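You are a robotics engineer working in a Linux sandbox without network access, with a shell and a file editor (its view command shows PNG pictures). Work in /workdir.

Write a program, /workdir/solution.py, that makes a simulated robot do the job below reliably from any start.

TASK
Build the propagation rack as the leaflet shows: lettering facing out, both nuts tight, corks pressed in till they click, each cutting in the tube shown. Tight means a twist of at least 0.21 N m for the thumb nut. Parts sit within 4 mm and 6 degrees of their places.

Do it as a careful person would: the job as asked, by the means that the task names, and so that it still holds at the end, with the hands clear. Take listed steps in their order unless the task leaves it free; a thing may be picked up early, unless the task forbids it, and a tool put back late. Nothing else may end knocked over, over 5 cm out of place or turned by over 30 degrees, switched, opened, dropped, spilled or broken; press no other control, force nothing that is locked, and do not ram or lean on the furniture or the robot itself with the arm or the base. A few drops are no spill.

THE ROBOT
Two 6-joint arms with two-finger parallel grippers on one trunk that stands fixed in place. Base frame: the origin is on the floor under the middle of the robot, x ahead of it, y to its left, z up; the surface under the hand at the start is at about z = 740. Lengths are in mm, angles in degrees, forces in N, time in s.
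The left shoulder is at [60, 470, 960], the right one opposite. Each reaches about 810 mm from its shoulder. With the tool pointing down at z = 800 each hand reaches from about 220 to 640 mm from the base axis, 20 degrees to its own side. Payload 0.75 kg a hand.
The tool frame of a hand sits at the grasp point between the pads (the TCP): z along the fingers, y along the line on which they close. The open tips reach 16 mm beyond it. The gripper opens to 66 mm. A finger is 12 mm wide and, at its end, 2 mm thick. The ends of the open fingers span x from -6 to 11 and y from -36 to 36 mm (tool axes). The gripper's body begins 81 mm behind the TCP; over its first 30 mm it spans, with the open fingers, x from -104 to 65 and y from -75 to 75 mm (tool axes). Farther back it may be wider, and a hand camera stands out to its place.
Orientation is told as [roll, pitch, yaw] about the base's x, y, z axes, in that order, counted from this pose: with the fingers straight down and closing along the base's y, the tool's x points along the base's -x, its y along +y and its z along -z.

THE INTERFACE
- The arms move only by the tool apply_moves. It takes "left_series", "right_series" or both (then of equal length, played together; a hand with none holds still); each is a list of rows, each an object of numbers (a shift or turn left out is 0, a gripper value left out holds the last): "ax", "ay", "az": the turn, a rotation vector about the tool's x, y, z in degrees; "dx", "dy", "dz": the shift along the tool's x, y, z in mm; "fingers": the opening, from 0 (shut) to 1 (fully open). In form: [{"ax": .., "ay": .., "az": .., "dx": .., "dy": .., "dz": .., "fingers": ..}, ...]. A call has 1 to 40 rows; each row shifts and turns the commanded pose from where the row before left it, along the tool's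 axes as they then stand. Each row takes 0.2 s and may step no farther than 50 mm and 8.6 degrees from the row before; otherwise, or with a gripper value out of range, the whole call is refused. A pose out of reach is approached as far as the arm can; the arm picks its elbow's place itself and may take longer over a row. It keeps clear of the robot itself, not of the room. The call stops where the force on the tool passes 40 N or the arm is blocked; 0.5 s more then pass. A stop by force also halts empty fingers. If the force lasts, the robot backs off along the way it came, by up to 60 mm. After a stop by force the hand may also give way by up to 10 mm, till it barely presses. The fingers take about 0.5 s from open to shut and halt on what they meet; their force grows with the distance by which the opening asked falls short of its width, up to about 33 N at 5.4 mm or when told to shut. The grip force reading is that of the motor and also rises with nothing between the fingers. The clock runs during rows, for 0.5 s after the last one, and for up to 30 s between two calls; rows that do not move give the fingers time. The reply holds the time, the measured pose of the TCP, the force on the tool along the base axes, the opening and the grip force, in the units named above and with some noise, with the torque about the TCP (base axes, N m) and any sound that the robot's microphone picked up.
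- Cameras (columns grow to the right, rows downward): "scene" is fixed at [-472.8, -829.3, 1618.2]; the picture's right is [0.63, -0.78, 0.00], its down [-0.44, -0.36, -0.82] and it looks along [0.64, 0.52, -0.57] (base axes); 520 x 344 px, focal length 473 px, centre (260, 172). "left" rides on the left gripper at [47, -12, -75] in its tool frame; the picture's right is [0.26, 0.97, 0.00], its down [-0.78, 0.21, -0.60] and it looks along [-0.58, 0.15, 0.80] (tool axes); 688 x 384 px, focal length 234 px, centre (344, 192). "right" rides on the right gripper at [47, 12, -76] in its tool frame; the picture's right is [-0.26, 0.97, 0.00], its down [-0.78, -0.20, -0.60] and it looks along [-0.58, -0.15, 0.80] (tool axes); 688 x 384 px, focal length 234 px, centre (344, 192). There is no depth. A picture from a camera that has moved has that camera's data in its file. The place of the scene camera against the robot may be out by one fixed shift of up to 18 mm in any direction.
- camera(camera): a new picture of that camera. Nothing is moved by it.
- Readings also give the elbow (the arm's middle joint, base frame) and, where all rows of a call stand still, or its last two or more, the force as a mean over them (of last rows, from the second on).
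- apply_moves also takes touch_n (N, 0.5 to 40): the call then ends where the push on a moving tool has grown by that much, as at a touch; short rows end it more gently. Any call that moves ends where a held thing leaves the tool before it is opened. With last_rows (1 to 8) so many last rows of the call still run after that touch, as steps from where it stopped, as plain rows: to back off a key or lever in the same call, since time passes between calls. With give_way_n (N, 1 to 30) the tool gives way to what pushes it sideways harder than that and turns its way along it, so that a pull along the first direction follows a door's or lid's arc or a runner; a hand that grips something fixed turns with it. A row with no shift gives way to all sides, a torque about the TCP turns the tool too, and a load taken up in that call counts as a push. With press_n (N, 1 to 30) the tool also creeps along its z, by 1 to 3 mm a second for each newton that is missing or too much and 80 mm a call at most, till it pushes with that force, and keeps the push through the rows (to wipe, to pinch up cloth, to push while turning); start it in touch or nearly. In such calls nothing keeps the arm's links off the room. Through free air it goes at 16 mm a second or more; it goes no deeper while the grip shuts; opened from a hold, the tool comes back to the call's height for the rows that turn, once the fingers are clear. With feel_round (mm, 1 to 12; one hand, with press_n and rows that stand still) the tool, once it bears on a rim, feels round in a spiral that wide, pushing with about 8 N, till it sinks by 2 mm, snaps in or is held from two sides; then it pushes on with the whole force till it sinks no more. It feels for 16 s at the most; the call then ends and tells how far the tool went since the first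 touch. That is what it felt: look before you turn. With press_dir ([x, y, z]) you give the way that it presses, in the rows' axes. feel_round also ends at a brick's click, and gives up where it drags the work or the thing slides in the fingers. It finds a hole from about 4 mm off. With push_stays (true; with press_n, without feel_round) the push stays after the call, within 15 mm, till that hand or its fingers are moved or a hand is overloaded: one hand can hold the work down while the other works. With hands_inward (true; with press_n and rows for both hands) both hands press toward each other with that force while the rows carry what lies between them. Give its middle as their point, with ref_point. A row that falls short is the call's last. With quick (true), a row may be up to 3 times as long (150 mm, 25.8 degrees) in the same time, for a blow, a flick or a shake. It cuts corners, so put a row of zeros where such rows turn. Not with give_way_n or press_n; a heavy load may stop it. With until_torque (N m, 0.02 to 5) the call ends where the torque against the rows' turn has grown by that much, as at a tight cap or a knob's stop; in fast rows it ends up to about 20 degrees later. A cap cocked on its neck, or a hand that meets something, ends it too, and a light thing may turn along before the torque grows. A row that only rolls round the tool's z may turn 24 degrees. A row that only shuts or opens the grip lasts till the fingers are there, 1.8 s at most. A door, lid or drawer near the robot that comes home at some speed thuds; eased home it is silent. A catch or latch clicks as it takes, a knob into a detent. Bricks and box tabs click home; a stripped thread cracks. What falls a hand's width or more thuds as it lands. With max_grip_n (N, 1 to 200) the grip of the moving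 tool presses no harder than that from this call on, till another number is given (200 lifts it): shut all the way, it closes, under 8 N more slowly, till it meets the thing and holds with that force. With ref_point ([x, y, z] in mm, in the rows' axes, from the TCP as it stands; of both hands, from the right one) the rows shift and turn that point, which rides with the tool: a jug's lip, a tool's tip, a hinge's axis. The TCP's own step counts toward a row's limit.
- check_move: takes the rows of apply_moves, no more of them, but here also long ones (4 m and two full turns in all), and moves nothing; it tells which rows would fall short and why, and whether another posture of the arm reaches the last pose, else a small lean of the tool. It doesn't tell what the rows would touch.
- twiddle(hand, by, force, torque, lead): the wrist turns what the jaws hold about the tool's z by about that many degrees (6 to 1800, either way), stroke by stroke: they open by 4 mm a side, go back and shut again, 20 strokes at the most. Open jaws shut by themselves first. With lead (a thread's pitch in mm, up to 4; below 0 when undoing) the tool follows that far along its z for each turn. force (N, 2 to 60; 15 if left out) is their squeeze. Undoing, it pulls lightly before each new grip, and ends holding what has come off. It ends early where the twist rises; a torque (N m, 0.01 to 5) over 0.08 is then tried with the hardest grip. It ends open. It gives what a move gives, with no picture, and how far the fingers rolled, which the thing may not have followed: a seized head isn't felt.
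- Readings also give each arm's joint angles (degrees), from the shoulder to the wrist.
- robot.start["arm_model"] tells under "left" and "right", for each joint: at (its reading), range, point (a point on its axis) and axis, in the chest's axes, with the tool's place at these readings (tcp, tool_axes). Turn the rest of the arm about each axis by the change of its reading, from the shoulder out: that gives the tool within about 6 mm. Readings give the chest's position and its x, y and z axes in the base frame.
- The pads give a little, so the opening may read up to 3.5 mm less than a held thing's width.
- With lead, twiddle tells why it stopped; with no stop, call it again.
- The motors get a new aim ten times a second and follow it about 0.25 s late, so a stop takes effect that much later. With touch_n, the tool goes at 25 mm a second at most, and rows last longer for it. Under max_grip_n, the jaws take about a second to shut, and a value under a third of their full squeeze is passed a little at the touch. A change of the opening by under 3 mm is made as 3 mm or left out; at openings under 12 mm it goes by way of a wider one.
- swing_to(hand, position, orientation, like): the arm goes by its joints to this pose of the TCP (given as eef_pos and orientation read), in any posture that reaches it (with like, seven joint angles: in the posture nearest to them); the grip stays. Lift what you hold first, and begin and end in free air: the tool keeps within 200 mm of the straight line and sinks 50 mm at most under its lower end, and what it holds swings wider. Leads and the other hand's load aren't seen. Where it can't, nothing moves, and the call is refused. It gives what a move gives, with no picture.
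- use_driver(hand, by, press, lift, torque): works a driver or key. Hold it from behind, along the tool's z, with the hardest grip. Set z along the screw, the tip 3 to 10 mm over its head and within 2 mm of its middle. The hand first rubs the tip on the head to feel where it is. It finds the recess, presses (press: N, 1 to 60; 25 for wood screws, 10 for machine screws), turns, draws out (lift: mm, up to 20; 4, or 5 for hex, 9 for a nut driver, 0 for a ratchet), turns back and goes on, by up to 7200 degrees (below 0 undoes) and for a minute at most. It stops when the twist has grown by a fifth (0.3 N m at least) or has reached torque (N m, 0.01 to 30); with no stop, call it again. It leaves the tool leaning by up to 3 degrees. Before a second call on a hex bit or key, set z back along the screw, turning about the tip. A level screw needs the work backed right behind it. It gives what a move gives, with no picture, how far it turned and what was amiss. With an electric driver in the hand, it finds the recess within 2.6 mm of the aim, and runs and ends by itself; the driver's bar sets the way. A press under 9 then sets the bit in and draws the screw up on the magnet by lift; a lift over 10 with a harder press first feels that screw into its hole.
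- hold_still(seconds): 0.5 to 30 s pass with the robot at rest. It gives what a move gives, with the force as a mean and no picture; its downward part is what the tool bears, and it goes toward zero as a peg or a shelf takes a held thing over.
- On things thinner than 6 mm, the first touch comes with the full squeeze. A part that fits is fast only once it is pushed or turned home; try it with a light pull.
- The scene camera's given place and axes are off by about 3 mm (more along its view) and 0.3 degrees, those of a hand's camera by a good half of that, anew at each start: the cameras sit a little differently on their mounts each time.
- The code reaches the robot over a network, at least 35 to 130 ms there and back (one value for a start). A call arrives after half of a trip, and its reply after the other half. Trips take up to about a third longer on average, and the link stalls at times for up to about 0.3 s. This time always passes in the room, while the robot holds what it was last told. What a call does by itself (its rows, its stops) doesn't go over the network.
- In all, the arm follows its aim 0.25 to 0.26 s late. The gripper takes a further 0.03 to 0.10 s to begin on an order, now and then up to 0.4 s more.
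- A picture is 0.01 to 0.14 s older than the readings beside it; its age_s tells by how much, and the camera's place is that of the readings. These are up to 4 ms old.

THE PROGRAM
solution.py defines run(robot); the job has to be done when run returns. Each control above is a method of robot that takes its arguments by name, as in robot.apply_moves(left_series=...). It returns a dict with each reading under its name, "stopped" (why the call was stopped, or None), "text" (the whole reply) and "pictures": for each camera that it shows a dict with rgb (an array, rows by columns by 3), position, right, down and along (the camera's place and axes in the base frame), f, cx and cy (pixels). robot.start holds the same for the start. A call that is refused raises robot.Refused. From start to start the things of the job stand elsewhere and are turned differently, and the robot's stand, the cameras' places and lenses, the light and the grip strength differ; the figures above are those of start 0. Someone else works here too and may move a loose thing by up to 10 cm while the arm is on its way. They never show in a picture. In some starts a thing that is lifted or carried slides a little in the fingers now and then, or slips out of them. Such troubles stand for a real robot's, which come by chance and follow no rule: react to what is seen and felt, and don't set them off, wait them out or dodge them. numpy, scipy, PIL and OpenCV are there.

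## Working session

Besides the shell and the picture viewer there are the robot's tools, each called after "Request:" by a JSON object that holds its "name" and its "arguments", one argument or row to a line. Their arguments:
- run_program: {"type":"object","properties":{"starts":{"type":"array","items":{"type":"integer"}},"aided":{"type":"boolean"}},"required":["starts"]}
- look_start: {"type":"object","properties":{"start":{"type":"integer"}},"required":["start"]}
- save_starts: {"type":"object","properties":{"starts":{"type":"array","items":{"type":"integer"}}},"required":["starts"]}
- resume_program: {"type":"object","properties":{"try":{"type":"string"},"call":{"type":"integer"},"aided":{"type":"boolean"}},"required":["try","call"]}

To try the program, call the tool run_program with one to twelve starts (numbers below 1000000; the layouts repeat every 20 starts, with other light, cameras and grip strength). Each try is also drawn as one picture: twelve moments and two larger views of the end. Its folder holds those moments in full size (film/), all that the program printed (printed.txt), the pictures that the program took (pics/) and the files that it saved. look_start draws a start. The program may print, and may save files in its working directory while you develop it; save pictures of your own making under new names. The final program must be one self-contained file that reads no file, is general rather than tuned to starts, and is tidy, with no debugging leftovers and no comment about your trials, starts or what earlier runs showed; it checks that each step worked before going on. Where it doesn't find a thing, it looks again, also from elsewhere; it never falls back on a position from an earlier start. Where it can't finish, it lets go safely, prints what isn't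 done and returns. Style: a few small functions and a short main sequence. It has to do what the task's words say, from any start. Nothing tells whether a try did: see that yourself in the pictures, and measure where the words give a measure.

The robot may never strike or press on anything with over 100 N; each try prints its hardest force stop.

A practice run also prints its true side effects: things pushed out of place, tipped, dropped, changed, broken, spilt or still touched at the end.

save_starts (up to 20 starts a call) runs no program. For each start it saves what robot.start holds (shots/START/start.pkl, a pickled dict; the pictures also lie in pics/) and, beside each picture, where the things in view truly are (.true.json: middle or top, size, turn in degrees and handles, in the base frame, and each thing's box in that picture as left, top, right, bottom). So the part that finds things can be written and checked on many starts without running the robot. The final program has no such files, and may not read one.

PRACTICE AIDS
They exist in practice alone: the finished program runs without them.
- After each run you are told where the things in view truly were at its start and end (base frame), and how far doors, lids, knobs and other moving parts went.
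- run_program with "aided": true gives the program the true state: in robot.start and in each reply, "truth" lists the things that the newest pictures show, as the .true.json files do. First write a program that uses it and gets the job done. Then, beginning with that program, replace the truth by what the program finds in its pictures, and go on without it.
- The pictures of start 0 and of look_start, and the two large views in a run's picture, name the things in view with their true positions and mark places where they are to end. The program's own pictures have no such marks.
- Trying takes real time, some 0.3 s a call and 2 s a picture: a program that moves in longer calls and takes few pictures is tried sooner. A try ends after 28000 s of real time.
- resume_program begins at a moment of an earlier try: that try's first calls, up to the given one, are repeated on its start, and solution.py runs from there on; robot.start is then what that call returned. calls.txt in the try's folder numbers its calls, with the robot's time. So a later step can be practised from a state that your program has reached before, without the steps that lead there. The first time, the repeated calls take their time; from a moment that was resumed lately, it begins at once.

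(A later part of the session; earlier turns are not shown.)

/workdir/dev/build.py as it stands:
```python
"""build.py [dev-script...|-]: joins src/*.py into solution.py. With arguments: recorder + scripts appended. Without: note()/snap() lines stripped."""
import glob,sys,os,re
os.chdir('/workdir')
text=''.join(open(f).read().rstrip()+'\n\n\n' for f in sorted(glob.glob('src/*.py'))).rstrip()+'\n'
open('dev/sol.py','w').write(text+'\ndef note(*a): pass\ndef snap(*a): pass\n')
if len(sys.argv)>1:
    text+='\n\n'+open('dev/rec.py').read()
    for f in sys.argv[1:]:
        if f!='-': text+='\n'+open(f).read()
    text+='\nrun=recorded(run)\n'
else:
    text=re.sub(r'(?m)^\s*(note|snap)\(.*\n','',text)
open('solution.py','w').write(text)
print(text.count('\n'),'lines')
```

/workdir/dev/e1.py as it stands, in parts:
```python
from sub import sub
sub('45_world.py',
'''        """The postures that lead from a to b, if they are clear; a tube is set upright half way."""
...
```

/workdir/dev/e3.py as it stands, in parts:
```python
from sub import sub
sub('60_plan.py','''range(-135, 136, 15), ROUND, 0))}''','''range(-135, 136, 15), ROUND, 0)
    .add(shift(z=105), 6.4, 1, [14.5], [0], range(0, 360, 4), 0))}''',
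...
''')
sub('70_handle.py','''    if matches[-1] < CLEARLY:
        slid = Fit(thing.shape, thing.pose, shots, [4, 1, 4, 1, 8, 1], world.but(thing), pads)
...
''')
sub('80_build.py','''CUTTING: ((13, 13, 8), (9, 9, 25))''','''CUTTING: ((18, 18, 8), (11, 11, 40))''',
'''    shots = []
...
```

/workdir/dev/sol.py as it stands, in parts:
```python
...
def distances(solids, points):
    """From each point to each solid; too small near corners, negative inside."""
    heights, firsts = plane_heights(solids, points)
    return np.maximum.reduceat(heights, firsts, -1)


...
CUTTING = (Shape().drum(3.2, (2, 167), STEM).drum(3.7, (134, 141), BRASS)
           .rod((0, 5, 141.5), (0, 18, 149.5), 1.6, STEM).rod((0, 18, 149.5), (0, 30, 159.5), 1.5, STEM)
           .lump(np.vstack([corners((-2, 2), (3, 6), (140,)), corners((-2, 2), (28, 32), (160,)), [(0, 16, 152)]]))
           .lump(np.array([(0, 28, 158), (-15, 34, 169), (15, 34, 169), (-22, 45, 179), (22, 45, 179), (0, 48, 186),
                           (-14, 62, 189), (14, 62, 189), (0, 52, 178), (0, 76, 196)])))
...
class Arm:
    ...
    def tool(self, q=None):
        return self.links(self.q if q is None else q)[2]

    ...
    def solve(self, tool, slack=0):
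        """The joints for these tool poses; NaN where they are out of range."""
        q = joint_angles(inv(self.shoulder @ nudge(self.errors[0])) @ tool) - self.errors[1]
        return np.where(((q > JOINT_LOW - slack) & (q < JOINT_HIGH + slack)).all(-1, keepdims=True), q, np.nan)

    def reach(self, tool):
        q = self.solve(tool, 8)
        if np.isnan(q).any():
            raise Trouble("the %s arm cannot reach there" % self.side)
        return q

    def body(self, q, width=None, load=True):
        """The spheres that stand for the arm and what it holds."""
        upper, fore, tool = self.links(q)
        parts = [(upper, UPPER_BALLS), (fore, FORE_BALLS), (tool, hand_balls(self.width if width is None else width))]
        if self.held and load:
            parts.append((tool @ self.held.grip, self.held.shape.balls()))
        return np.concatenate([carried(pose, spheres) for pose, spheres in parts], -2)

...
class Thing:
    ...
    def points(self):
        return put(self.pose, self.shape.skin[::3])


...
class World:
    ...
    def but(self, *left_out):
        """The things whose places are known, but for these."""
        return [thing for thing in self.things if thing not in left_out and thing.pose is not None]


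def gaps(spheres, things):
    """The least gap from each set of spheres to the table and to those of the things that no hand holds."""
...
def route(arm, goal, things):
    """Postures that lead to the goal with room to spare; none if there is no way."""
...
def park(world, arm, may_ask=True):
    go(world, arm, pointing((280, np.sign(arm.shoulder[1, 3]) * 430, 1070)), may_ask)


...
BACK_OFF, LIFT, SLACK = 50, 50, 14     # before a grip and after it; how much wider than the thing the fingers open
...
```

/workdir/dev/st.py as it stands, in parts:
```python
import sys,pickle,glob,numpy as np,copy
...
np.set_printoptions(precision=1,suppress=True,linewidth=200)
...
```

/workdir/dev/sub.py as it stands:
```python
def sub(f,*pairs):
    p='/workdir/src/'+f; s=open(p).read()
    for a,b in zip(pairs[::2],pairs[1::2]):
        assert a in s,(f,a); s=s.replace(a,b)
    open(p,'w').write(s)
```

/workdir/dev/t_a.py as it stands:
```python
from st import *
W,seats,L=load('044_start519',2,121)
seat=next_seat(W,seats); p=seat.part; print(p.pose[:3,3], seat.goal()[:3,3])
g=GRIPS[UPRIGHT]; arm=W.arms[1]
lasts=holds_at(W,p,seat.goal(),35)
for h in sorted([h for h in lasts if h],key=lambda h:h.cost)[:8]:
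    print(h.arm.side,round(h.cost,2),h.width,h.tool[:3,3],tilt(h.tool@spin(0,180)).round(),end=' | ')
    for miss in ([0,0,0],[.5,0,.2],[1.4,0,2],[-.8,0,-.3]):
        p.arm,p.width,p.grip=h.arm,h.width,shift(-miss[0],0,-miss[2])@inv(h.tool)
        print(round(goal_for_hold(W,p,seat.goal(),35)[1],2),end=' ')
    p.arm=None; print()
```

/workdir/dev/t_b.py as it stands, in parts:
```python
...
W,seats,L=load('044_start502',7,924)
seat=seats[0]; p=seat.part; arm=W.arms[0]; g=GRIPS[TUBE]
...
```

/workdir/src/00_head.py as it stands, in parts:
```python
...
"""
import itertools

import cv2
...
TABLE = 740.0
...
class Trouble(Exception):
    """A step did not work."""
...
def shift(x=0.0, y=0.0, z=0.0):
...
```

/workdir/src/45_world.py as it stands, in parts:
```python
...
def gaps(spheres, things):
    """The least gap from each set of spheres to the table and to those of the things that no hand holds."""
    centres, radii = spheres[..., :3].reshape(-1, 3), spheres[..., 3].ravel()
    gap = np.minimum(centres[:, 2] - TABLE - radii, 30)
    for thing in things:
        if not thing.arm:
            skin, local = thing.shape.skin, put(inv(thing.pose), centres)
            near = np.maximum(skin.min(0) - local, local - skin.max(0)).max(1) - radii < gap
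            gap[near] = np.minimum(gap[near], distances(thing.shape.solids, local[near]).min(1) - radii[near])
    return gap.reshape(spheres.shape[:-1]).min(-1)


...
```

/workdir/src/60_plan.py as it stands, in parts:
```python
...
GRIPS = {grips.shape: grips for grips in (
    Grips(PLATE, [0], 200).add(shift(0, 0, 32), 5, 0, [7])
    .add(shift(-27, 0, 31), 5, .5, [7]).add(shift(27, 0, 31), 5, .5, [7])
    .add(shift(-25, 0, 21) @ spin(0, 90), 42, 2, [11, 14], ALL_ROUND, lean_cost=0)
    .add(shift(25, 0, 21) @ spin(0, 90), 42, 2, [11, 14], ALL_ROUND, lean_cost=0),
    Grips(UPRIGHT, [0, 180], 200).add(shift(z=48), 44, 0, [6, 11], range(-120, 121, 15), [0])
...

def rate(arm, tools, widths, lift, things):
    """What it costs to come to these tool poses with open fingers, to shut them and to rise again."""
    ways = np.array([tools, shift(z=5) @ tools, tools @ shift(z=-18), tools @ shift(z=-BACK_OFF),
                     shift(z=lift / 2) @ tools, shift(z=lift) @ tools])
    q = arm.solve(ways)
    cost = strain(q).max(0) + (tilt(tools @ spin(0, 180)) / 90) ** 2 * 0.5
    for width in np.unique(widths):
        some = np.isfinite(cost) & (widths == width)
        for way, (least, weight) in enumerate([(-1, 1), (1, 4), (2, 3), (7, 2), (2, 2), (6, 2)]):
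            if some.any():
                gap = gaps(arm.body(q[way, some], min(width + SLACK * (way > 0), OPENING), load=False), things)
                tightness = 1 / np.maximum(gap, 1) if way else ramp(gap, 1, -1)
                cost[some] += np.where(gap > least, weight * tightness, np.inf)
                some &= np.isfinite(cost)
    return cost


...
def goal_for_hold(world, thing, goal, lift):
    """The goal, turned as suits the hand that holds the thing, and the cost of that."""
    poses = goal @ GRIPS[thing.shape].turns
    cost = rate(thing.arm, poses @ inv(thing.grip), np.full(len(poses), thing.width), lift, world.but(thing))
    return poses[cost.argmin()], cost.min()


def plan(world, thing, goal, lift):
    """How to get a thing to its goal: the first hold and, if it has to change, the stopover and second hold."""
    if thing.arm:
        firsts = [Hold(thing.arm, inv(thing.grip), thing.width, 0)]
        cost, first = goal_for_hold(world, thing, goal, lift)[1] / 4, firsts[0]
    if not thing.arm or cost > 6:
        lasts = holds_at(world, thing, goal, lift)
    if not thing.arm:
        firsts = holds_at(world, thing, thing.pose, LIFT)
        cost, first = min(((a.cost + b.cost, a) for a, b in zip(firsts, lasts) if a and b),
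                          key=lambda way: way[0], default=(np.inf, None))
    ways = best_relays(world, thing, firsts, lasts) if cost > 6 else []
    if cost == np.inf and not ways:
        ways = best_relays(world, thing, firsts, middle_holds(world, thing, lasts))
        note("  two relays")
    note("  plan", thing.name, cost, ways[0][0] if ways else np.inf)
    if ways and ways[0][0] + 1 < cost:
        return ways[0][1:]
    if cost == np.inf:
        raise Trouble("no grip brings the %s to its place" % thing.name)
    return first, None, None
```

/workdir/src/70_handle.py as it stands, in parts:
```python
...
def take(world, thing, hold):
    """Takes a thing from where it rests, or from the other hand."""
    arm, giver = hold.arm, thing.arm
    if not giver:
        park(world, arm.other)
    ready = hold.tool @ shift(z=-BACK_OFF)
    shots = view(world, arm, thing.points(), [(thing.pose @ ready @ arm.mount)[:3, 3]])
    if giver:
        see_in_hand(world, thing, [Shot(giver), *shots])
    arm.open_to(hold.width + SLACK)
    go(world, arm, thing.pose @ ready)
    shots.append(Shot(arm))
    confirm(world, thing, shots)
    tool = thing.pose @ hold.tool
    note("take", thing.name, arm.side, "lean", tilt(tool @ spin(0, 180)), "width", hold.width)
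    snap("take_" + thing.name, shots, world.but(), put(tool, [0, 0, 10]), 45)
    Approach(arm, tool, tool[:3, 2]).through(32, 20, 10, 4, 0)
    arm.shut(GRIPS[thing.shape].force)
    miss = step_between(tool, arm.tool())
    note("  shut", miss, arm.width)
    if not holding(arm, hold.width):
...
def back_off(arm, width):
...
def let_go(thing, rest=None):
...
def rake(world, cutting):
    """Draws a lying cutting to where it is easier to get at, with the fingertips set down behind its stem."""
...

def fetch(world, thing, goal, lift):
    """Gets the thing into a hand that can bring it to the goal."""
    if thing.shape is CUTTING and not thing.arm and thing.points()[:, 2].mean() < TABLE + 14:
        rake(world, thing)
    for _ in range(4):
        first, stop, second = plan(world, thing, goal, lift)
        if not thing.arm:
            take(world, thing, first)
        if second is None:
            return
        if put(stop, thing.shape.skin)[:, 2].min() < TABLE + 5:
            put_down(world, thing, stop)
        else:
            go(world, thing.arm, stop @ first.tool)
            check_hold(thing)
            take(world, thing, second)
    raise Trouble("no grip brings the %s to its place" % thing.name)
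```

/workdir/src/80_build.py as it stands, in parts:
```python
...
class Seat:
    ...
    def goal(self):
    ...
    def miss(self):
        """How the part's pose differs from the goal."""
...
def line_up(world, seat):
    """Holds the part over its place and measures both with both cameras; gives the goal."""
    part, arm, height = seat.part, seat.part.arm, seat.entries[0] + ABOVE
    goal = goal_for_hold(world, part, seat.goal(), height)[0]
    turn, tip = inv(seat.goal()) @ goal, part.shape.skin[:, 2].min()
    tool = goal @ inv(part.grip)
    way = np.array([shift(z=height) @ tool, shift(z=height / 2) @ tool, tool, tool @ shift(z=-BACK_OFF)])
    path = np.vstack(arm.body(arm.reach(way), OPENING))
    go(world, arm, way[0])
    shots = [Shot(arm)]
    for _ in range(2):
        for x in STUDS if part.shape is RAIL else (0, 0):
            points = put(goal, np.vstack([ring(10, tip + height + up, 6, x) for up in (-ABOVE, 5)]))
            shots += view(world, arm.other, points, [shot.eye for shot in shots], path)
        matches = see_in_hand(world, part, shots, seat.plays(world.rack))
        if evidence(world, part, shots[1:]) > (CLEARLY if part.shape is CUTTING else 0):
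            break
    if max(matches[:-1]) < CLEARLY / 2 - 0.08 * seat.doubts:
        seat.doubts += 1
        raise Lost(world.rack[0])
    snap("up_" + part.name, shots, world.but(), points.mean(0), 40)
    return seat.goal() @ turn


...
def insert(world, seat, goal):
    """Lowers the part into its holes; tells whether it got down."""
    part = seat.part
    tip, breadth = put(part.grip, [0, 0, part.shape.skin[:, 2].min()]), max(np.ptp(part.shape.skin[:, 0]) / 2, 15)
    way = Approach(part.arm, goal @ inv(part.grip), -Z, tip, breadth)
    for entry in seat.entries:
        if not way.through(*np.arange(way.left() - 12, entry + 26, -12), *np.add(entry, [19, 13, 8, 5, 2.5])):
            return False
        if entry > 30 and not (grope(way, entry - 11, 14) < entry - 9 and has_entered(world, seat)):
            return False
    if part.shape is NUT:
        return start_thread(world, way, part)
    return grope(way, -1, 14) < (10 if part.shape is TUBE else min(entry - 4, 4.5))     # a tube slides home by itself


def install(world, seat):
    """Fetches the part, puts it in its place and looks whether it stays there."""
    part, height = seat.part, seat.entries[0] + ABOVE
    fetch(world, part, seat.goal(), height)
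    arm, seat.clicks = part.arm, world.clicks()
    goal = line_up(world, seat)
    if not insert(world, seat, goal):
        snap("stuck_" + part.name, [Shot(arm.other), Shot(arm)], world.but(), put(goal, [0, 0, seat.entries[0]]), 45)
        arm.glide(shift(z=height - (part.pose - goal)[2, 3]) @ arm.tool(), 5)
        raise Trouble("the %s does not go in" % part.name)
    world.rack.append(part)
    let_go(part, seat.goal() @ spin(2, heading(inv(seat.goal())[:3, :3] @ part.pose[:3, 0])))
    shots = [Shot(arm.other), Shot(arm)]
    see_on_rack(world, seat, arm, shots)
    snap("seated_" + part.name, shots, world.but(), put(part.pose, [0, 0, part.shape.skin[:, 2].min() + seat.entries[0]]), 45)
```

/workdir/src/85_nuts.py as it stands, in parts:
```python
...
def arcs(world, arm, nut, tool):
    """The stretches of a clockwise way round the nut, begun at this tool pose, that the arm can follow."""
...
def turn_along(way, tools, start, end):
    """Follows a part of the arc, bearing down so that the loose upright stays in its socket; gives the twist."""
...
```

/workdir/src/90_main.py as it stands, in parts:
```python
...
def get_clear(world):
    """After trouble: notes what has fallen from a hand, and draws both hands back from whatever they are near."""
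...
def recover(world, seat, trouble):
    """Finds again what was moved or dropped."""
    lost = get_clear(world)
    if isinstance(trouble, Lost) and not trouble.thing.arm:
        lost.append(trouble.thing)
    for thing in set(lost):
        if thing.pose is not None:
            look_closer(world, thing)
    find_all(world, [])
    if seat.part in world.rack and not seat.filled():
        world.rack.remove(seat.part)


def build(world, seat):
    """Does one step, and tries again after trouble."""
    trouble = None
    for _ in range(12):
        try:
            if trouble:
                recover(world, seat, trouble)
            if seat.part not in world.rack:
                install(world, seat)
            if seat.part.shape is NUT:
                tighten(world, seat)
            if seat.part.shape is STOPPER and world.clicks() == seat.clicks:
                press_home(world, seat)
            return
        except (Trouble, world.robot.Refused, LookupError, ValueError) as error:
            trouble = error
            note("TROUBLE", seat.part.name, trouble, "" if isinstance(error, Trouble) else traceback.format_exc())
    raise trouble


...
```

```bash
cd /workdir; cat src/40_fit.py src/50_find.py
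```

```text
# ---------------------------------------------------------------- fitting a model to pictures

class Thing:
    """A thing of the job.  While an arm holds it, `grip` is its pose in that arm's tool frame."""

    def __init__(self, name, shape, pose=None):
        self.name, self.shape, self.rest = name, shape, pose
        self.arm = self.grip = self.width = self.margin = self.colours = self.last = None

    @property
    def pose(self):
        return self.arm.tool() @ self.grip if self.arm else self.rest

    @pose.setter
    def pose(self, pose):
        self.rest, self.grip = pose, inv(self.arm.tool()) @ pose if self.arm else None

    def pose_in(self, shot):
        return self.arm.tool(shot.hands[self.arm][0]) @ self.grip if self.arm else self.rest

    def points(self):
        return put(self.pose, self.shape.skin[::3])


def edge_clues(shape, pose, pivot, shot, blockers, reach):
    """For each edge point in view: how far it moves across the edge, in pixels, for a step about
    the pivot, and the offsets and strengths of the three best edges that the picture has there."""
    points, steps, out, tones = shape.outline(put(inv(pose), shot.eye))
    points, steps, out = put(pose, points), steps @ pose[:3, :3].T, out @ pose[:3, :3].T
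    seen = shot.inside(shot.pixels(points))
    if seen.any():
        seen[seen] = ~hidden(shot.blockers, shot.eye, points[seen], 1.0)
    if seen.any():
        own = [] if shape is TUBE else placed(shape.solids, pose)
        seen[seen] = ~hidden(blockers + own, shot.eye, points[seen], -0.4)
    if not seen.any():
        return None
    points, steps, out, tones = points[seen], steps[seen], out[seen], tones[seen]
    pixels = shot.pixels(points)
    along = (shot.pixels(points + steps / 10) - pixels) * 10
    weight, along = np.minimum(norm(along, axis=1) / 4, 1.5), unit(along)
    across = along[:, ::-1] * [1, -1]
    across *= np.where(((shot.pixels(points + out / 10) - pixels) * across).sum(1) < 0, -1, 1)[:, None]
    line = (pixels[:, None] + np.arange(-reach - 3, reach + 4)[:, None] * across[:, None]).astype(np.float32)
    colours = sum(cv2.remap(shot.rgb, line + np.float32(side * along[:, None]), None, cv2.INTER_LINEAR,
                            borderMode=cv2.BORDER_REPLICATE).astype(np.float32) for side in (-1.2, 0, 1.2)) / 3
    change = colours[:, 3:-1] - colours[:, 1:-3]
    grey = change.mean(2)
    contrast = np.sqrt(grey ** 2 + 2 * ((change - grey[..., None]) ** 2).sum(2))
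    before, here, after = contrast[:, :-2], contrast[:, 1:-1], contrast[:, 2:]
    offsets = np.arange(-reach, reach + 1) + (after - before) / np.maximum(4 * here - 2 * before - 2 * after, 1e-3)
    power = here / (colours[:, 3:-3].mean(2) + 30)
    strength = np.where((here > before) & (here >= after), power ** 2 / (power ** 2 + 0.07 ** 2), 0)
    for tone in set(tones):
        level = shot.level(tone, colours[tones == tone])
        inner, outer, rim = level[:, 1:-5], level[:, 5:-1], out[tones == tone].any(1)[:, None]
        stands_out = 1 - 0.45 * outer * (tone not in (GREY, PINE, GLASS))
        least = {BRASS: 0.45, CORK: 0.3}.get(tone, 0.2)     # brass may glare white
        strength[tones == tone] *= least + (1 - least) * np.where(rim, inner * stands_out, np.maximum(inner, outer))
    best = np.argsort(-strength, 1)[:, :3]
    depth = (points - shot.eye) @ shot.pose[:3, 2]
    gain = np.c_[across * shot.f, -((pixels - shot.centre) * across).sum(1)] / depth[:, None]
    gain = gain @ shot.pose[:3, :3].T @ pivot[:3, :3]
    slopes = np.c_[gain, np.radians(np.cross(put(inv(pivot), points), gain))]
    return slopes, np.take_along_axis(offsets, best, 1), np.take_along_axis(strength, best, 1), weight, pixels, across


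def best_step(slopes, offsets, strength, weight, spread):
    """Tries many steps of about this spread and narrows down on the one that meets most edges."""
    random = np.random.default_rng(0)
    few = random.permutation(len(weight))[:250]
    slopes, offsets, strength, weight = (a[few].astype(np.float32) for a in (slopes, offsets, strength, weight))
    middle, scatter = np.zeros(6), np.diag(spread ** 2)
    for count in (900, 400, 300, 200):
        steps = np.vstack([middle, random.multivariate_normal(middle, scatter, count)])
        moved = steps.astype(np.float32) @ slopes.T
        blur = np.clip(moved.std(0).mean() / 3, 0.8, 2.5)
        score = (strength / (1 + ((moved[..., None] - offsets) / blur) ** 2)).max(2) @ weight / weight.sum()
        score -= 0.006 * ((steps / spread) ** 2).sum(1)
        elite = steps[np.argsort(-score)[:count // 25]]
        middle, scatter = elite[0], np.cov(elite.T) * 0.7 + scatter * 0.03
    return middle


class Fit:
    """The pose of a shape that suits the pictures best, starting from a pose that is good to `spread`
    (three shifts and three turns about the pivot).  `match` is the share of its edges found there;
    `normal` and `pull` are its equations."""

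    def __init__(self, shape, pose, shots, spread, around=(), pivot=None):
        spread, step = np.array(spread, float) + 1e-3, np.zeros(6)
        pivot = pose if pivot is None else pivot
        self.pose, self.step, self.match, self.seen = pose, step, 0.0, 0.0
        self.normal, self.pull = np.zeros((6, 6)), np.zeros(6)
        scenes = [(shot, in_sight(around, shot, shape)) for shot in shots]
        wide = spread[:3].max() + np.radians(spread[3:].max()) * norm(put(inv(pivot) @ pose, shape.skin), axis=1).max()
        for stage in range(3):
            moved = pivot @ nudge(step)
            reach = 0 if stage else 2.5 * wide
            clues = [edge_clues(shape, moved @ inv(pivot) @ pose, moved, shot, blockers,
                                int(np.clip(reach * shot.f / norm(moved[:3, 3] - shot.eye), 4, 28)))
                     for shot, blockers in scenes]
            if not any(clues):
                return
            slopes, offsets, strength, weight = (np.concatenate(c) for c in list(zip(*filter(None, clues)))[:4])
            change = np.zeros(6) if stage else best_step(slopes, offsets, strength, weight, spread)
            for blur in (1.5, 1.0, 0.8):
                misses = offsets - (slopes @ change)[:, None]
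                trust = strength / (1 + (misses / blur) ** 2) ** 2
                miss, trust = np.take_along_axis(misses, trust.argmax(1)[:, None], 1)[:, 0], trust.max(1) * weight / 1.5
                normal, pull = slopes.T * trust @ slopes, slopes.T @ (trust * miss) - (step + change) / spread ** 2
                change = change + np.linalg.solve(normal + np.diag(spread ** -2), pull)
            step = step_between(np.eye(4), nudge(step) @ nudge(change))
        self.step, self.pose, self.seen = step, pivot @ nudge(step) @ inv(pivot) @ pose, weight.sum()
        self.match = (strength * (abs(misses) < 1.2)).max(1) @ weight / self.seen
        self.normal, self.pull = normal, normal @ step + step / spread ** 2


def fit_together(world, arm, plays, shots):
    """Fits things to several pictures at once, as this arm sees them.  A play is a list of things that
    move together, a pivot and a spread; each picture by the other arm has some play of its own.
    Gives the evidence for each play's first thing."""
    leaders = list(plays)
    plays = leaders + [([shot], plays[-1][1], [1.2, 1.2, 1.2, .15, .15, .15]) for shot in shots if shot.arm is not arm]
    total = np.zeros(6 * len(plays))
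    for breadth in (1.3, 0.4):
        normal, pull = np.eye(len(total)), -total
        for ((thing, *_), pivot, _), shot in itertools.product(leaders, shots):
            rows = np.hstack([((thing in members) - (shot in members)) * adjoint(inv(pivot) @ centre) * spread
                              for members, centre, spread in plays])
            fit = Fit(thing.shape, thing.pose_in(shot), [shot], breadth * norm(rows, axis=1), world.but(thing), pivot)
            trust = ramp(fit.match, .2, .6)
            normal, pull = normal + trust * rows.T @ fit.normal @ rows, pull + trust * rows.T @ fit.pull
        change = np.linalg.solve(normal, pull)
        total += change
        for (members, centre, spread), step in zip(plays, change.reshape(-1, 6)):
            for member in members:
                member.pose = centre @ nudge(step * spread) @ inv(centre) @ member.pose
    matches = [evidence(world, thing, shots) for (thing, *_), _, _ in leaders]
    note("  together", "".join("\n     %s %s" % (getattr(m[0], "name", "shot"), t * sp) for (m, _, sp), t in zip(plays, total.reshape(-1, 6))), np.array(matches))
    return matches


def evidence(world, thing, shots):
    """By how much the share of the thing's edges that these pictures show in their places is enough."""
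    found, sought = 0, 1
    for shot in shots:
        blockers = in_sight(world.but(thing), shot, thing.shape)
        if clues := edge_clues(thing.shape, thing.pose_in(shot), shift(), shot, blockers, 3):
            offsets, strength, weight = clues[1:4]
            found, sought = found + (strength * (abs(offsets) < 1.2)).max(1) @ weight, sought + weight.sum()
    return found / sought - ENOUGH[thing.shape]


def in_sight(things, shot, sought):
    """All that can hide this shape in this picture, but for the hands.  Only a tube shows through a tube."""
    solids = [np.array([[0, 0, 1, -TABLE + 2.0]])]
    for thing in things:
        if thing.shape is not TUBE or sought is not TUBE:
            solids += placed(thing.shape.solids, thing.pose_in(shot))
    return solids


# ---------------------------------------------------------------- finding the things

TABLE_AREA = np.array([[150.0, -760.0], [790.0, 640.0]])
LIES_FLAT = {BASE: (0, 26.5), RAIL: (12, 12), PARTS_TRAY: (8.7, 8.7), PLANT_TRAY: (8.3, 8.3)}  # top face: z, height
ENOUGH = {BASE: .36, RAIL: .42, PARTS_TRAY: .23, PLANT_TRAY: .23, PLATE: .35, UPRIGHT: .38, NUT: .38, STOPPER: .38,
          TUBE: .25, CUTTING: .36}    # the least match of a thing that is where it is expected
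CLEARLY = 0.25     # so much more leaves no doubt


def votes(shots, tone, points):
    """For each point of a grid, the share of the pictures that show this tone there."""
    flat = np.ascontiguousarray(points, np.float32).reshape(-1, points.shape[-2], 3)
    tally = np.zeros(flat.shape[:2] + (2,), np.float32)
    for shot in shots:
        lens = np.array([[shot.f, 0, shot.centre[0] + .5], [0, shot.f, shot.centre[1] + .5], [0, 0, 1]])
        u, v, depth = cv2.split(cv2.transform(flat, lens @ inv(shot.pose)[:3]))
        depth = np.maximum(depth, 1)
        nearness = np.minimum(250 / depth, 1)[..., None] ** 2
        tally += cv2.remap(shot.layers(tone), u / depth, v / depth, cv2.INTER_LINEAR) * nearness
    return (tally[..., 0] / (tally[..., 1] + 50)).reshape(points.shape[:-1])


def probes(shape):
    """Points of a shape that should show its tone, and points around it that should not."""
    if shape is BASE:
        rims = shape.edges[~shape.edges[:, 3].any(1)][::2]
        inward = unit(np.cross(Z, rims[:, 1]))
        return rims[:, 0] + 3 * inward, rims[:, 0] - 7 * inward
    points = RANDOM.uniform(shape.skin.min(0) - 11, shape.skin.max(0) + 11, (9000, 3))
    if shape in LIES_FLAT:
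        points[:, 2] = LIES_FLAT[shape][0] - 2
    depth = distances(shape.solids[:1 if shape is CUTTING else 2], points).min(1)
    return points[(depth < -1) & (depth > -12)][:70], points[(depth > 5) & (depth < 11)][:80]


def guess(shape, volume, origin):
    """The pose that best puts the shape where the votes are."""
    core, shell = probes(shape)
    flat, centre = shape in LIES_FLAT, core.mean(0)
    smooth = ndimage.gaussian_filter(volume, 0.6)

    def scores(poses):
        cells = ((put(poses, np.vstack([core, shell])) - origin) / 3).round().astype(int)
        found = smooth[tuple(np.moveaxis(cells.clip(0, np.array(smooth.shape) - 1), -1, 0))]
        found *= flat | (cells[..., 2] >= 0)
        return found[..., :len(core)].mean(-1) - found[..., len(core):].mean(-1)

    def shaken(poses, reach, angle):
        turns = RANDOM.normal(0, angle, poses.shape[:-2] + (3,)) * [not flat, not flat, 1]
        change = np.tile(np.eye(4), poses.shape[:-2] + (1, 1))
        matrices = Rotation.from_rotvec(turns.reshape(-1, 3), degrees=True).as_matrix()
        change[..., :3, :3] = matrices.reshape(turns.shape + (3,))
        change[..., :3, 3] = RANDOM.normal(0, reach, turns.shape) * [1, 1, not flat]
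        return poses @ shift(*centre) @ change @ shift(*-centre)

    count, patches = 12000, ndimage.label(volume >= 0.45 * volume.max())[0]
    chance = 1 / (np.bincount(patches.ravel())[patches[patches > 0]] + np.ptp(core, axis=0).max() * 8)
    spots = RANDOM.choice(np.argwhere(patches) * 3 + origin, count, p=chance / chance.sum())
    poses = spin(2, RANDOM.uniform(0, 360, count))
    if not flat:
        lean = np.where(RANDOM.random(count) < 0.8, RANDOM.normal(90, 15, count), RANDOM.uniform(0, 180, count))
        poses = poses @ spin(0, lean) @ spin(2, RANDOM.uniform(0, 360, count))
    poses[:, :3, 3] = spots - np.einsum("nij,nj->ni", poses[:, :3, :3], RANDOM.choice(core, count))
    poses = poses[np.argsort(-np.concatenate([scores(some) for some in np.split(poses, 12)]))[:50]]
    for reach in (8, 6, 4, 3, 2, 1.5, 1, 1, .6):
        tries = shaken(np.repeat(poses[:, None], 30, 1), reach, np.degrees(reach / np.ptp(core, axis=0).max() * 1.5))
        tries[:, 0] = poses
        poses = tries[np.arange(len(poses)), scores(tries).argmax(1)]
    if flat:
        poses[:, 2, 3] = TABLE + LIES_FLAT[shape][1] - LIES_FLAT[shape][0]
    return poses[scores(poses).argmax()]


def squared(pose, shape):
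    """The pose, tipped about the shape's middle till its most upright axis is plumb."""
    up, middle = pose[2, :3], shape.skin.mean(0)
    axis = np.eye(3)[abs(up).argmax()] * np.sign(up[abs(up).argmax()])
    turn = unit(np.cross(axis, up)) * np.degrees(np.arccos(min(axis @ up, 1)))
    return pose @ nudge(np.r_[middle, turn]) @ shift(*-middle)


def height_over_ground(world, shape, poses):
    return gaps(carried(poses, shape.balls()), [thing for thing in world.but() if thing.shape in LIES_FLAT])


def dropped(world, shape, pose):
    """The pose, raised or lowered a little till the shape rests on what is under it."""
    poses = np.array([shift(z=z) @ pose for z in range(-12, 13)])
    free = height_over_ground(world, shape, poses) > -0.5
    return poses[free.argmax()] if free.any() else pose


def leafy(poses, shots):
    """How well the pictures show the ends of the stem, the leaf and its stalk, for each pose of a cutting."""
    leaf = np.max([votes(shots, tone, put(poses, LEAF)).mean(1) for tone in (GREEN, PINK, PURPLE)], 0)
    ends = votes(shots, STEM, put(poses, np.outer([5, 9, 160, 164, -2, -6, 171, 175], Z))) @ np.repeat([1, -1], 4) / 4
    sunk = TABLE - put(poses, CUTTING.skin)[..., 2].min(1)
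    return votes(shots, STEM, put(poses, STALK)).mean(1) + leaf + ends - ramp(sunk, 4, 20)


def variants(world, thing, pose, shots):
    """The poses that look much like this one from afar."""
    def flipped(z):
        return pose @ shift(z=z) @ spin(0, 180) @ shift(z=-z)

    shape = thing.shape
    if shape in (PARTS_TRAY, PLANT_TRAY):
        return list(pose @ spin(2, np.arange(0, 360, 90)))
    if shape is BASE:
        return [pose @ shift(x, 12) @ spin(2, angle) @ shift(y=-12) for x in (0, -60, 60) for angle in (0, 180)]
    if shape in (NUT, STOPPER):
        middle = shape.skin.mean(0)
        axes = [Z, -Z, Z + pose[:3, 2] * np.sign(pose[2, 2])] + list(ring(1, 0.45)) + list(ring(1, 0))
        return [dropped(world, shape, frame(put(pose, middle), axis) @ shift(*-middle)) for axis in axes]
    if shape is CUTTING:
        pose = best_fit(world, thing, [pose], shots).pose
        poses = np.vstack([way @ shift(z=z) @ spin(2, np.arange(0, 360, 6))
                           for way in (pose, flipped(85)) for z in range(-60, 61, 3)])
        return [poses[leafy(poses, shots).argmax()]]
    if shape is UPRIGHT:
        ways = pose, flipped(24), squared(pose, shape), squared(flipped(24), shape)
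        return [way @ shift(z=z) for way in ways for z in (0, -6, 6)]
    return [pose, squared(pose, shape)]


def clear_views(shots, points, count):
    """The pictures that show the most of these points from nearest."""
    def worth(shot):
        pixels = shot.pixels(points)
        inside = shot.inside(pixels)
        cells = pixels[inside].astype(int) // 8
        return ((1 - shot.covered[cells[:, 1], cells[:, 0]]) / norm(points[inside] - shot.eye, axis=1)).sum()
    return sorted(shots, key=worth, reverse=True)[:count]


def play_of(shape, pose, loose):
    """The pivot and the spread for a shape that lies or stands near this pose."""
    plumb = shape in (NUT, STOPPER) and abs(pose[2, 2]) > 0.999
    lean = 0.3 if plumb else np.degrees(3.7 / np.ptp(shape.skin, axis=0).max()) * loose
    spread = ([2.5 * loose, 2.5 * loose, 1.5, .3, .3, 1.2 * loose] if shape in LIES_FLAT
              else [2 * loose] * 3 + [lean, lean, 3 * loose * (shape in (PLATE, UPRIGHT, CUTTING))])
    return pose @ shift(z=shape.skin[:, 2].mean()), spread


def best_fit(world, thing, poses, shots):
    """Fits the thing from each of these poses, till one leaves no doubt, and refines the best."""
    def fitted(pose, loose):
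        pivot, spread = play_of(thing.shape, pose, loose)
        views = clear_views(shots, put(pose, thing.shape.skin[::3]), 7)
        fit = Fit(thing.shape, pose, views, spread, world.but(thing), pivot)
        if thing.shape in (NUT, STOPPER):     # taken the wrong way up, it fits best where it is sunk into the ground
            fit.match -= 0.25 * ramp(height_over_ground(world, thing.shape, fit.pose), -2, -4)
        return fit

    fits = []
    for pose in poses:
        fits.append(fitted(pose, 1.3))
        if thing.shape in (NUT, STOPPER) and fits[-1].match > 0.7:
            break
    best = fitted(max(fits, key=lambda fit: fit.match + 0.08 * (tilt(fit.pose) < 2)).pose, 0.6)
    sunk = TABLE - put(best.pose, thing.shape.skin[:100])[:, 2].min()
    best.pose = shift(z=max(sunk, 0) * (thing.shape not in LIES_FLAT)) @ best.pose
    rests = gaps(carried(best.pose, thing.shape.balls()), world.but(thing, *world.of(LEAFLET))) < 9
    best.margin = best.match * ramp(best.seen, 10, 60) * rests - ENOUGH[thing.shape]
    note("fit", thing.name, put(best.pose, thing.shape.skin.mean(0)), tilt(best.pose), best.match, best.seen, np.array([f.match for f in fits]))
    return best


def search(world, things, shots, area, top):
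    """Looks for these things, all of one shape, in an area of the table and up to some height above it."""
    shape = things[0].shape
    heights = [TABLE + LIES_FLAT[shape][1]] if shape in LIES_FLAT else np.arange(TABLE + 1, TABLE + top, 3)
    axes = [np.float32(axis) for axis in (*[np.arange(*ends, 3) for ends in area.T], heights)]
    grid = np.stack(np.meshgrid(*axes, indexing="ij"), -1)
    tone = SHADE if shape is BASE else shape.tones[0]
    volume = np.stack([votes(shots, tone, layer) for layer in np.moveaxis(grid, 2, 0)], -1)

    def rub_out(other, pose):
        margin = 8 if other in (LEAFLET, RAIL) else 3 if shape.tones[0] in other.tones else -1
        ends, floor = put(pose, other.skin)[:, :2], grid[:, :, :1, :2]
        strong = (volume > 0.1) & ((floor > ends.min(0) - 15) & (floor < ends.max(0) + 15)).all(-1)
        clear = distances(placed(other.solids, pose), grid[strong]).min(1) > margin
        if other is shape and shape not in LIES_FLAT:
            clear &= cdist(grid[strong][:, :2], put(pose, shape.skin)[::2, :2]).min(1) > 9
        volume[strong] *= clear

    for other in world.but():
        if not other.arm:
            rub_out(other.shape, other.pose)
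    fits = []
    for _ in range(len(things) + 3):
        if sum(fit.margin > CLEARLY for fit in fits) >= len(things) or volume.max() <= 0.2:
            break
        pose = guess(shape, volume, grid[0, 0, 0])
        fit = best_fit(world, things[0], variants(world, things[0], pose, shots), shots)
        if shape not in LIES_FLAT:
            rub_out(shape, fit.pose if fit.margin > 0 else pose)
        fits.append(fit)
    for fit in sorted(fits, key=lambda fit: -fit.margin):
        free = [thing for thing in things if thing.pose is None]
        if free and fit.margin > 0 and not overlaps(world, shape, fit.pose):
            free[0].pose, free[0].margin = fit.pose, fit.margin


def overlaps(world, shape, pose):
    """Whether another thing of this shape is known to be there."""
    middle = put(pose, shape.skin[::3]).mean(0)
    return any(other.shape is shape and norm(other.points().mean(0) - middle) < 20 for other in world.but())
```

```bash
cd /workdir/dev; cat > /tmp/e2.py <<'EOF'
from sub import sub
sub('00_head.py', 'import itertools\n', 'import contextlib\nimport itertools\n')
sub('85_nuts.py',
'''        return False
    for tools in arcs(world, nut.arm, nut, way.goal)[:1]:
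        if np.allclose(tools[0], way.goal):
            turn_along(way, tools, 0, min(len(tools) - 1, 40))
    return True
''',
'''        return False
    park(world, nut.arm.other)
    for tools in arcs(world, nut.arm, nut, way.goal)[:1]:
        if np.allclose(tools[0], way.goal):
            with contextlib.suppress(Trouble):     # once it has been turned, lifting it would lift the upright too
                turn_along(way, tools, 0, min(len(tools) - 1, 40))
    return True
''')
sub('60_plan.py',
'''def rate(arm, tools, widths, lift, things):
    """What it costs to come to these tool poses with open fingers, to shut them and to rise again."""
''',
'''def rate(arm, tools, widths, lift, things, waived=0.0):
    """What it costs to come to these tool poses with open fingers, to shut them and to rise again.
    A share of the least room that this needs may be waived."""
''',
'''    q = arm.solve(ways)
''',
'''    q = arm.solve(ways, 8 * waived)
''',
'''np.where(gap > least, weight * tightness, np.inf)''',
'''np.where(gap > least - waived * abs(least), weight * tightness, np.inf)''',
'''    """The goal, turned as suits the hand that holds the thing, and the cost of that."""
    poses = goal @ GRIPS[thing.shape].turns
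    cost = rate(thing.arm, poses @ inv(thing.grip), np.full(len(poses), thing.width), lift, world.but(thing))
    return poses[cost.argmin()], cost.min()


def plan(world, thing, goal, lift):
''',
'''    """The goal, turned as suits the hand that holds the thing, and the cost of that.
    A grip is never quite as planned, so a little less room will do."""
    arm, poses = thing.arm, goal @ GRIPS[thing.shape].turns
    tools = poses @ inv(thing.grip)
    costs = rate(arm, tools, np.full(len(poses), thing.width), lift, world.but(thing), 0.45)
    for i in np.argsort(costs)[:np.isfinite(costs).sum()]:
        if route(arm, arm.reach(shift(z=lift) @ tools[i]), world.but()):
            return poses[i], costs[i]
    return goal, np.inf


def plan(world, thing, goal, lift, regrip=False):
''',
'''        cost, first = goal_for_hold(world, thing, goal, lift)[1] / 4, firsts[0]
''',
'''        cost, first = np.inf if regrip else goal_for_hold(world, thing, goal, lift)[1] / 4, firsts[0]
''')
sub('70_handle.py',
'''    if giver:
        let_go(thing)
    thing.arm, thing.width, thing.grip, arm.held = arm, hold.width, shift(-miss[0], 0, -miss[2]) @ inv(hold.tool), thing
    if giver:
        park(world, giver)
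''',
'''    old_width, arm.held = thing.width, thing
    thing.arm, thing.width, thing.grip = arm, hold.width, shift(-miss[0], 0, -miss[2]) @ inv(hold.tool)
    if giver:
        giver.held = None
        back_off(giver, old_width)
        park(world, giver)
''',
'''def fetch(world, thing, goal, lift):
    """Gets the thing into a hand that can bring it to the goal."""
    if thing.shape is CUTTING and not thing.arm and thing.points()[:, 2].mean() < TABLE + 14:
        rake(world, thing)
    for _ in range(4):
        first, stop, second = plan(world, thing, goal, lift)
''',
'''def fetch(world, thing, goal, lift, regrip):
    """Gets the thing into a hand that can bring it to the goal; with `regrip`, by another grip than it has."""
    if thing.arm:
        park(world, thing.arm.other)
    elif thing.shape is CUTTING and thing.points()[:, 2].mean() < TABLE + 14:
        rake(world, thing)
    for turn in range(4):
        first, stop, second = plan(world, thing, goal, lift, regrip and turn == 0)
''')
sub('80_build.py',
'''    goal = goal_for_hold(world, part, seat.goal(), height)[0]
''',
'''    goal, cost = goal_for_hold(world, part, seat.goal(), height)
    if cost == np.inf:
        raise Trouble("this grip does not bring the %s to its place" % part.name)
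''',
'''def install(world, seat):''', '''def install(world, seat, regrip):''',
'''    fetch(world, part, seat.goal(), height)''', '''    fetch(world, part, seat.goal(), height, regrip)''')
sub('90_main.py',
'''    lost = get_clear(world)
    if isinstance(trouble, Lost) and not trouble.thing.arm:
        lost.append(trouble.thing)
    for thing in set(lost):
        if thing.pose is not None:
''',
'''    for thing in {*get_clear(world), trouble.thing if isinstance(trouble, Lost) else seat.part}:
        if thing.pose is not None and not thing.arm:
''',
'''    for _ in range(12):''', '''    for attempt in range(14):''',
'''                install(world, seat)''', '''                install(world, seat, regrip=attempt % 5 == 4)''')
EOF
PYTHONPATH=.:$PYTHONPATH python3 /tmp/e2.py; cd ..; python3 dev/build.py -; cd dev; export OMP_NUM_THREADS=1 OPENBLAS_NUM_THREADS=1; python3 t_a.py; cat >> t_b.py <<'EOF'
print(goal_for_hold(W,p,seat.goal(),h)[1])
for k in range(3):
    f,s,h2=plan(W,p,seat.goal(),h,True); print(s[:3,3],h2.arm.side,h2.tool[:3,3],len(route(arm,arm.reach(s@f.tool),W.but())))
EOF
python3 t_b.py
```

```text
2211 lines
[491.  106.3 764.1] [ 484.1 -319.7  767. ]
right 0.59 44.0 [-3.5  0.  53.3] 15.0 | 0.57 inf inf 0.57 
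right 0.75 44.0 [ 0.4  0.  54.3] 15.0 | 0.72 0.72 0.76 0.71 
right 0.79 44.0 [-4.7  0.  52.2] 30.0 | 0.68 0.67 0.67 0.68 
right 0.83 44.0 [-1.3 -0.  54.2] 30.0 | 0.72 0.72 0.72 0.72 
right 0.89 44.0 [-4.8  0.  58.1] 15.0 | 0.56 0.56 2.3 0.56 
right 0.97 44.0 [-0.9 -0.  59.1] 15.0 | 0.65 0.65 0.67 0.64 
right 1.09 44.0 [-7.2  0.  56.5] 30.0 | 0.68 0.68 0.68 0.68 
right 1.13 44.0 [-3.8 -0.  58.5] 30.0 | 0.72 0.72 0.72 0.72 
[  6.2   0.  107.8] 1.1212437870535563
[ 4.2  0.  58.3] 1.1212437870535563
[ -43.7   28.3   65.3  -22.5   62.7 -133.9] [ 11.1 -26.  112.9  -2.   92.9  10.4] [430.9  17.  896.1]
1.51 [ -27.2   42.8   47.1  -26.7   72.  -123.2] [ 20.2 501.7] 1
1.5 [ -29.3   37.2   57.1  -21.4   61.4 -138.5] [ 20.2 489.9] 1
1.74 [ -32.    34.1   62.7  -13.    54.3 -157.8] [ 20.2 471.3] 1
1.47 [-38.1  34.   62.8   8.9  54.1 157.9] [ 20.2 442.7] 0
1.17 [-40.8  37.   57.4  17.5  60.9 138.4] [ 20.2 431.6] 0
1.26 [-42.9  42.5  47.6  22.9  71.4 122.9] [ 20.2 414.2] 0
1.4972889107465448
[420.5  53.  899.2] right [-5.3  0.  55.8] 1
[429.6  66.1 865.6] right [ 0.  5. 53.] 1
[431.5  68.7 837.7] right [-2.7  4.6 54.4] 2
```

```bash
cd /workdir/dev; cat >> t_a.py <<'EOF'
h=sorted([h for h in lasts if h],key=lambda h:h.cost)[0]
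for miss in ([0,0,0],[.5,0,.2],[1.4,0,2]):
  for turn in g.turns:
    tools=seat.goal()@turn@inv(shift(-miss[0],0,-miss[2])@inv(h.tool))
    ways = np.array([tools, shift(z=5) @ tools, tools @ shift(z=-18), tools @ shift(z=-BACK_OFF), shift(z=35 / 2) @ tools, shift(z=35) @ tools])
    q=arm.solve(ways,4); print(q[0],[[(t.name,gaps(arm.body(q[w],min(44+14*(w>0),66),load=False),[t]).round(1).item()) for t in W.but(p) if gaps(arm.body(q[w],min(44+14*(w>0),66),load=False),[t])<12] for w in range(6)] if np.isfinite(q).all() else None)
EOF
export OMP_NUM_THREADS=1 OPENBLAS_NUM_THREADS=1; python3 t_a.py | tail -6
```

```text
[ 27.4  32.8  91.  -19.9  60.6 -65.6] [[], [], [], [], [], []]
[13.7 29.8 96.5 14.9 53.2 81.3] [[('pink cutting', -13.6), ('purple cutting', -7.0)], [('pink cutting', -11.1), ('purple cutting', -10.9)], [('pink cutting', -10.9), ('purple cutting', -16.5)], [('pink cutting', 3.3), ('purple cutting', 2.7)], [('pink cutting', -11.5), ('purple cutting', -15.2)], [('pink cutting', -7.5), ('purple cutting', -6.6)]]
[ 27.4  32.8  91.1 -19.9  60.5 -65.7] [[('pink cutting', 3.8)], [('pink cutting', -0.1)], [], [], [('pink cutting', 9.0)], []]
[13.7 29.8 96.5 14.9 53.2 81.4] [[('pink cutting', -13.7), ('purple cutting', -6.8)], [('pink cutting', -11.3), ('purple cutting', -10.7)], [('pink cutting', -11.0), ('purple cutting', -16.4)], [('pink cutting', 3.4), ('purple cutting', 2.7)], [('pink cutting', -11.7), ('purple cutting', -15.1)], [('pink cutting', -7.7), ('purple cutting', -6.5)]]
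[ 27.2  32.9  91.2 -20.   60.3 -65.7] [[('pink cutting', 4.6)], [('pink cutting', 0.5)], [], [], [('pink cutting', 7.6)], []]
[13.9 29.9 96.5 15.  53.  81.5] [[('pink cutting', -14.8), ('purple cutting', -5.3)], [('pink cutting', -11.1), ('purple cutting', -9.3)], [('pink cutting', -11.9), ('purple cutting', -17.5)], [('pink cutting', 2.2), ('purple cutting', 1.5)], [('pink cutting', -13.3), ('purple cutting', -16.1)], [('pink cutting', -9.3), ('purple cutting', -7.5)]]
```

```bash
cd /workdir/dev; cat > /tmp/e3.py <<'EOF'
from sub import sub
sub('45_world.py',
'''            near = np.maximum(skin.min(0) - local, local - skin.max(0)).max(1) - radii < gap
            gap[near] = np.minimum(gap[near], distances(thing.shape.solids, local[near]).min(1) - radii[near])
''',
'''            to_box = np.maximum(skin.min(0) - local, local - skin.max(0)).max(1)
            near = to_box - radii < gap
            apart = np.maximum(distances(thing.shape.solids, local[near]).min(1), to_box[near])
            gap[near] = np.minimum(gap[near], apart - radii[near])
''')
EOF
PYTHONPATH=.:$PYTHONPATH python3 /tmp/e3.py; cd ..; python3 dev/build.py -; cd dev; export OMP_NUM_THREADS=1 OPENBLAS_NUM_THREADS=1; python3 t_a.py | head -5; (python3 t_plan.py 0 1 2 3 4 5 6 7 8 9 > /tmp/p1.txt 2>&1 &); python3 t_plan.py 10 11 12 13 14 15 16 17 18 19; sleep 5; cat /tmp/p1.txt
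```

```text
2213 lines
[491.  106.3 764.1] [ 484.1 -319.7  767. ]
right 0.59 44.0 [-3.5  0.  53.3] 15.0 | 0.57 0.57 0.58 0.57 
right 0.75 44.0 [ 0.4  0.  54.3] 15.0 | 0.72 0.72 0.76 0.71 
right 0.79 44.0 [-4.7  0.  52.2] 30.0 | 0.68 0.67 0.67 0.68 
right 0.83 44.0 [-1.3 -0.  54.2] 30.0 | 0.72 0.72 0.72 0.72 
10 19
11 21 plate:l^r6 arc:l128/12 nut:l_r5 purpl:r7 green2:r^l9
12 21 white:r^l6
13 22 uprig:l^r6 white:r^l7
14 23 nut:l_r5 arc:r144/12 cork:l6 (skip) (skip) (skip) GREEN CUTTING!
15 24 uprig2:l^r8 arc:l144/12 nut:l_r5
16 20 arc:l88/28
17 21 uprig:l_l10 nut:l_r5 arc:r160/12 green:r^l6
18 19
19 23 uprig:l^r6 arc:r172/12 cork:l^r7
0 20
1 21 green:r^l6
2 17 arc:l112/20 green:r7
3 22 uprig:l^r8 arc:r196/0
4 24 uprig2:l^r8 nut:l_r5 arc:r152/12 purpl:r^l6
5 23 cork:r7
6 20 white:r^l7
7 21 nut:l_r5
8 20 pink :r^l5 white:r^l6 purpl:r^l6
9 25 uprig2:l^r8 green:r^l7
```

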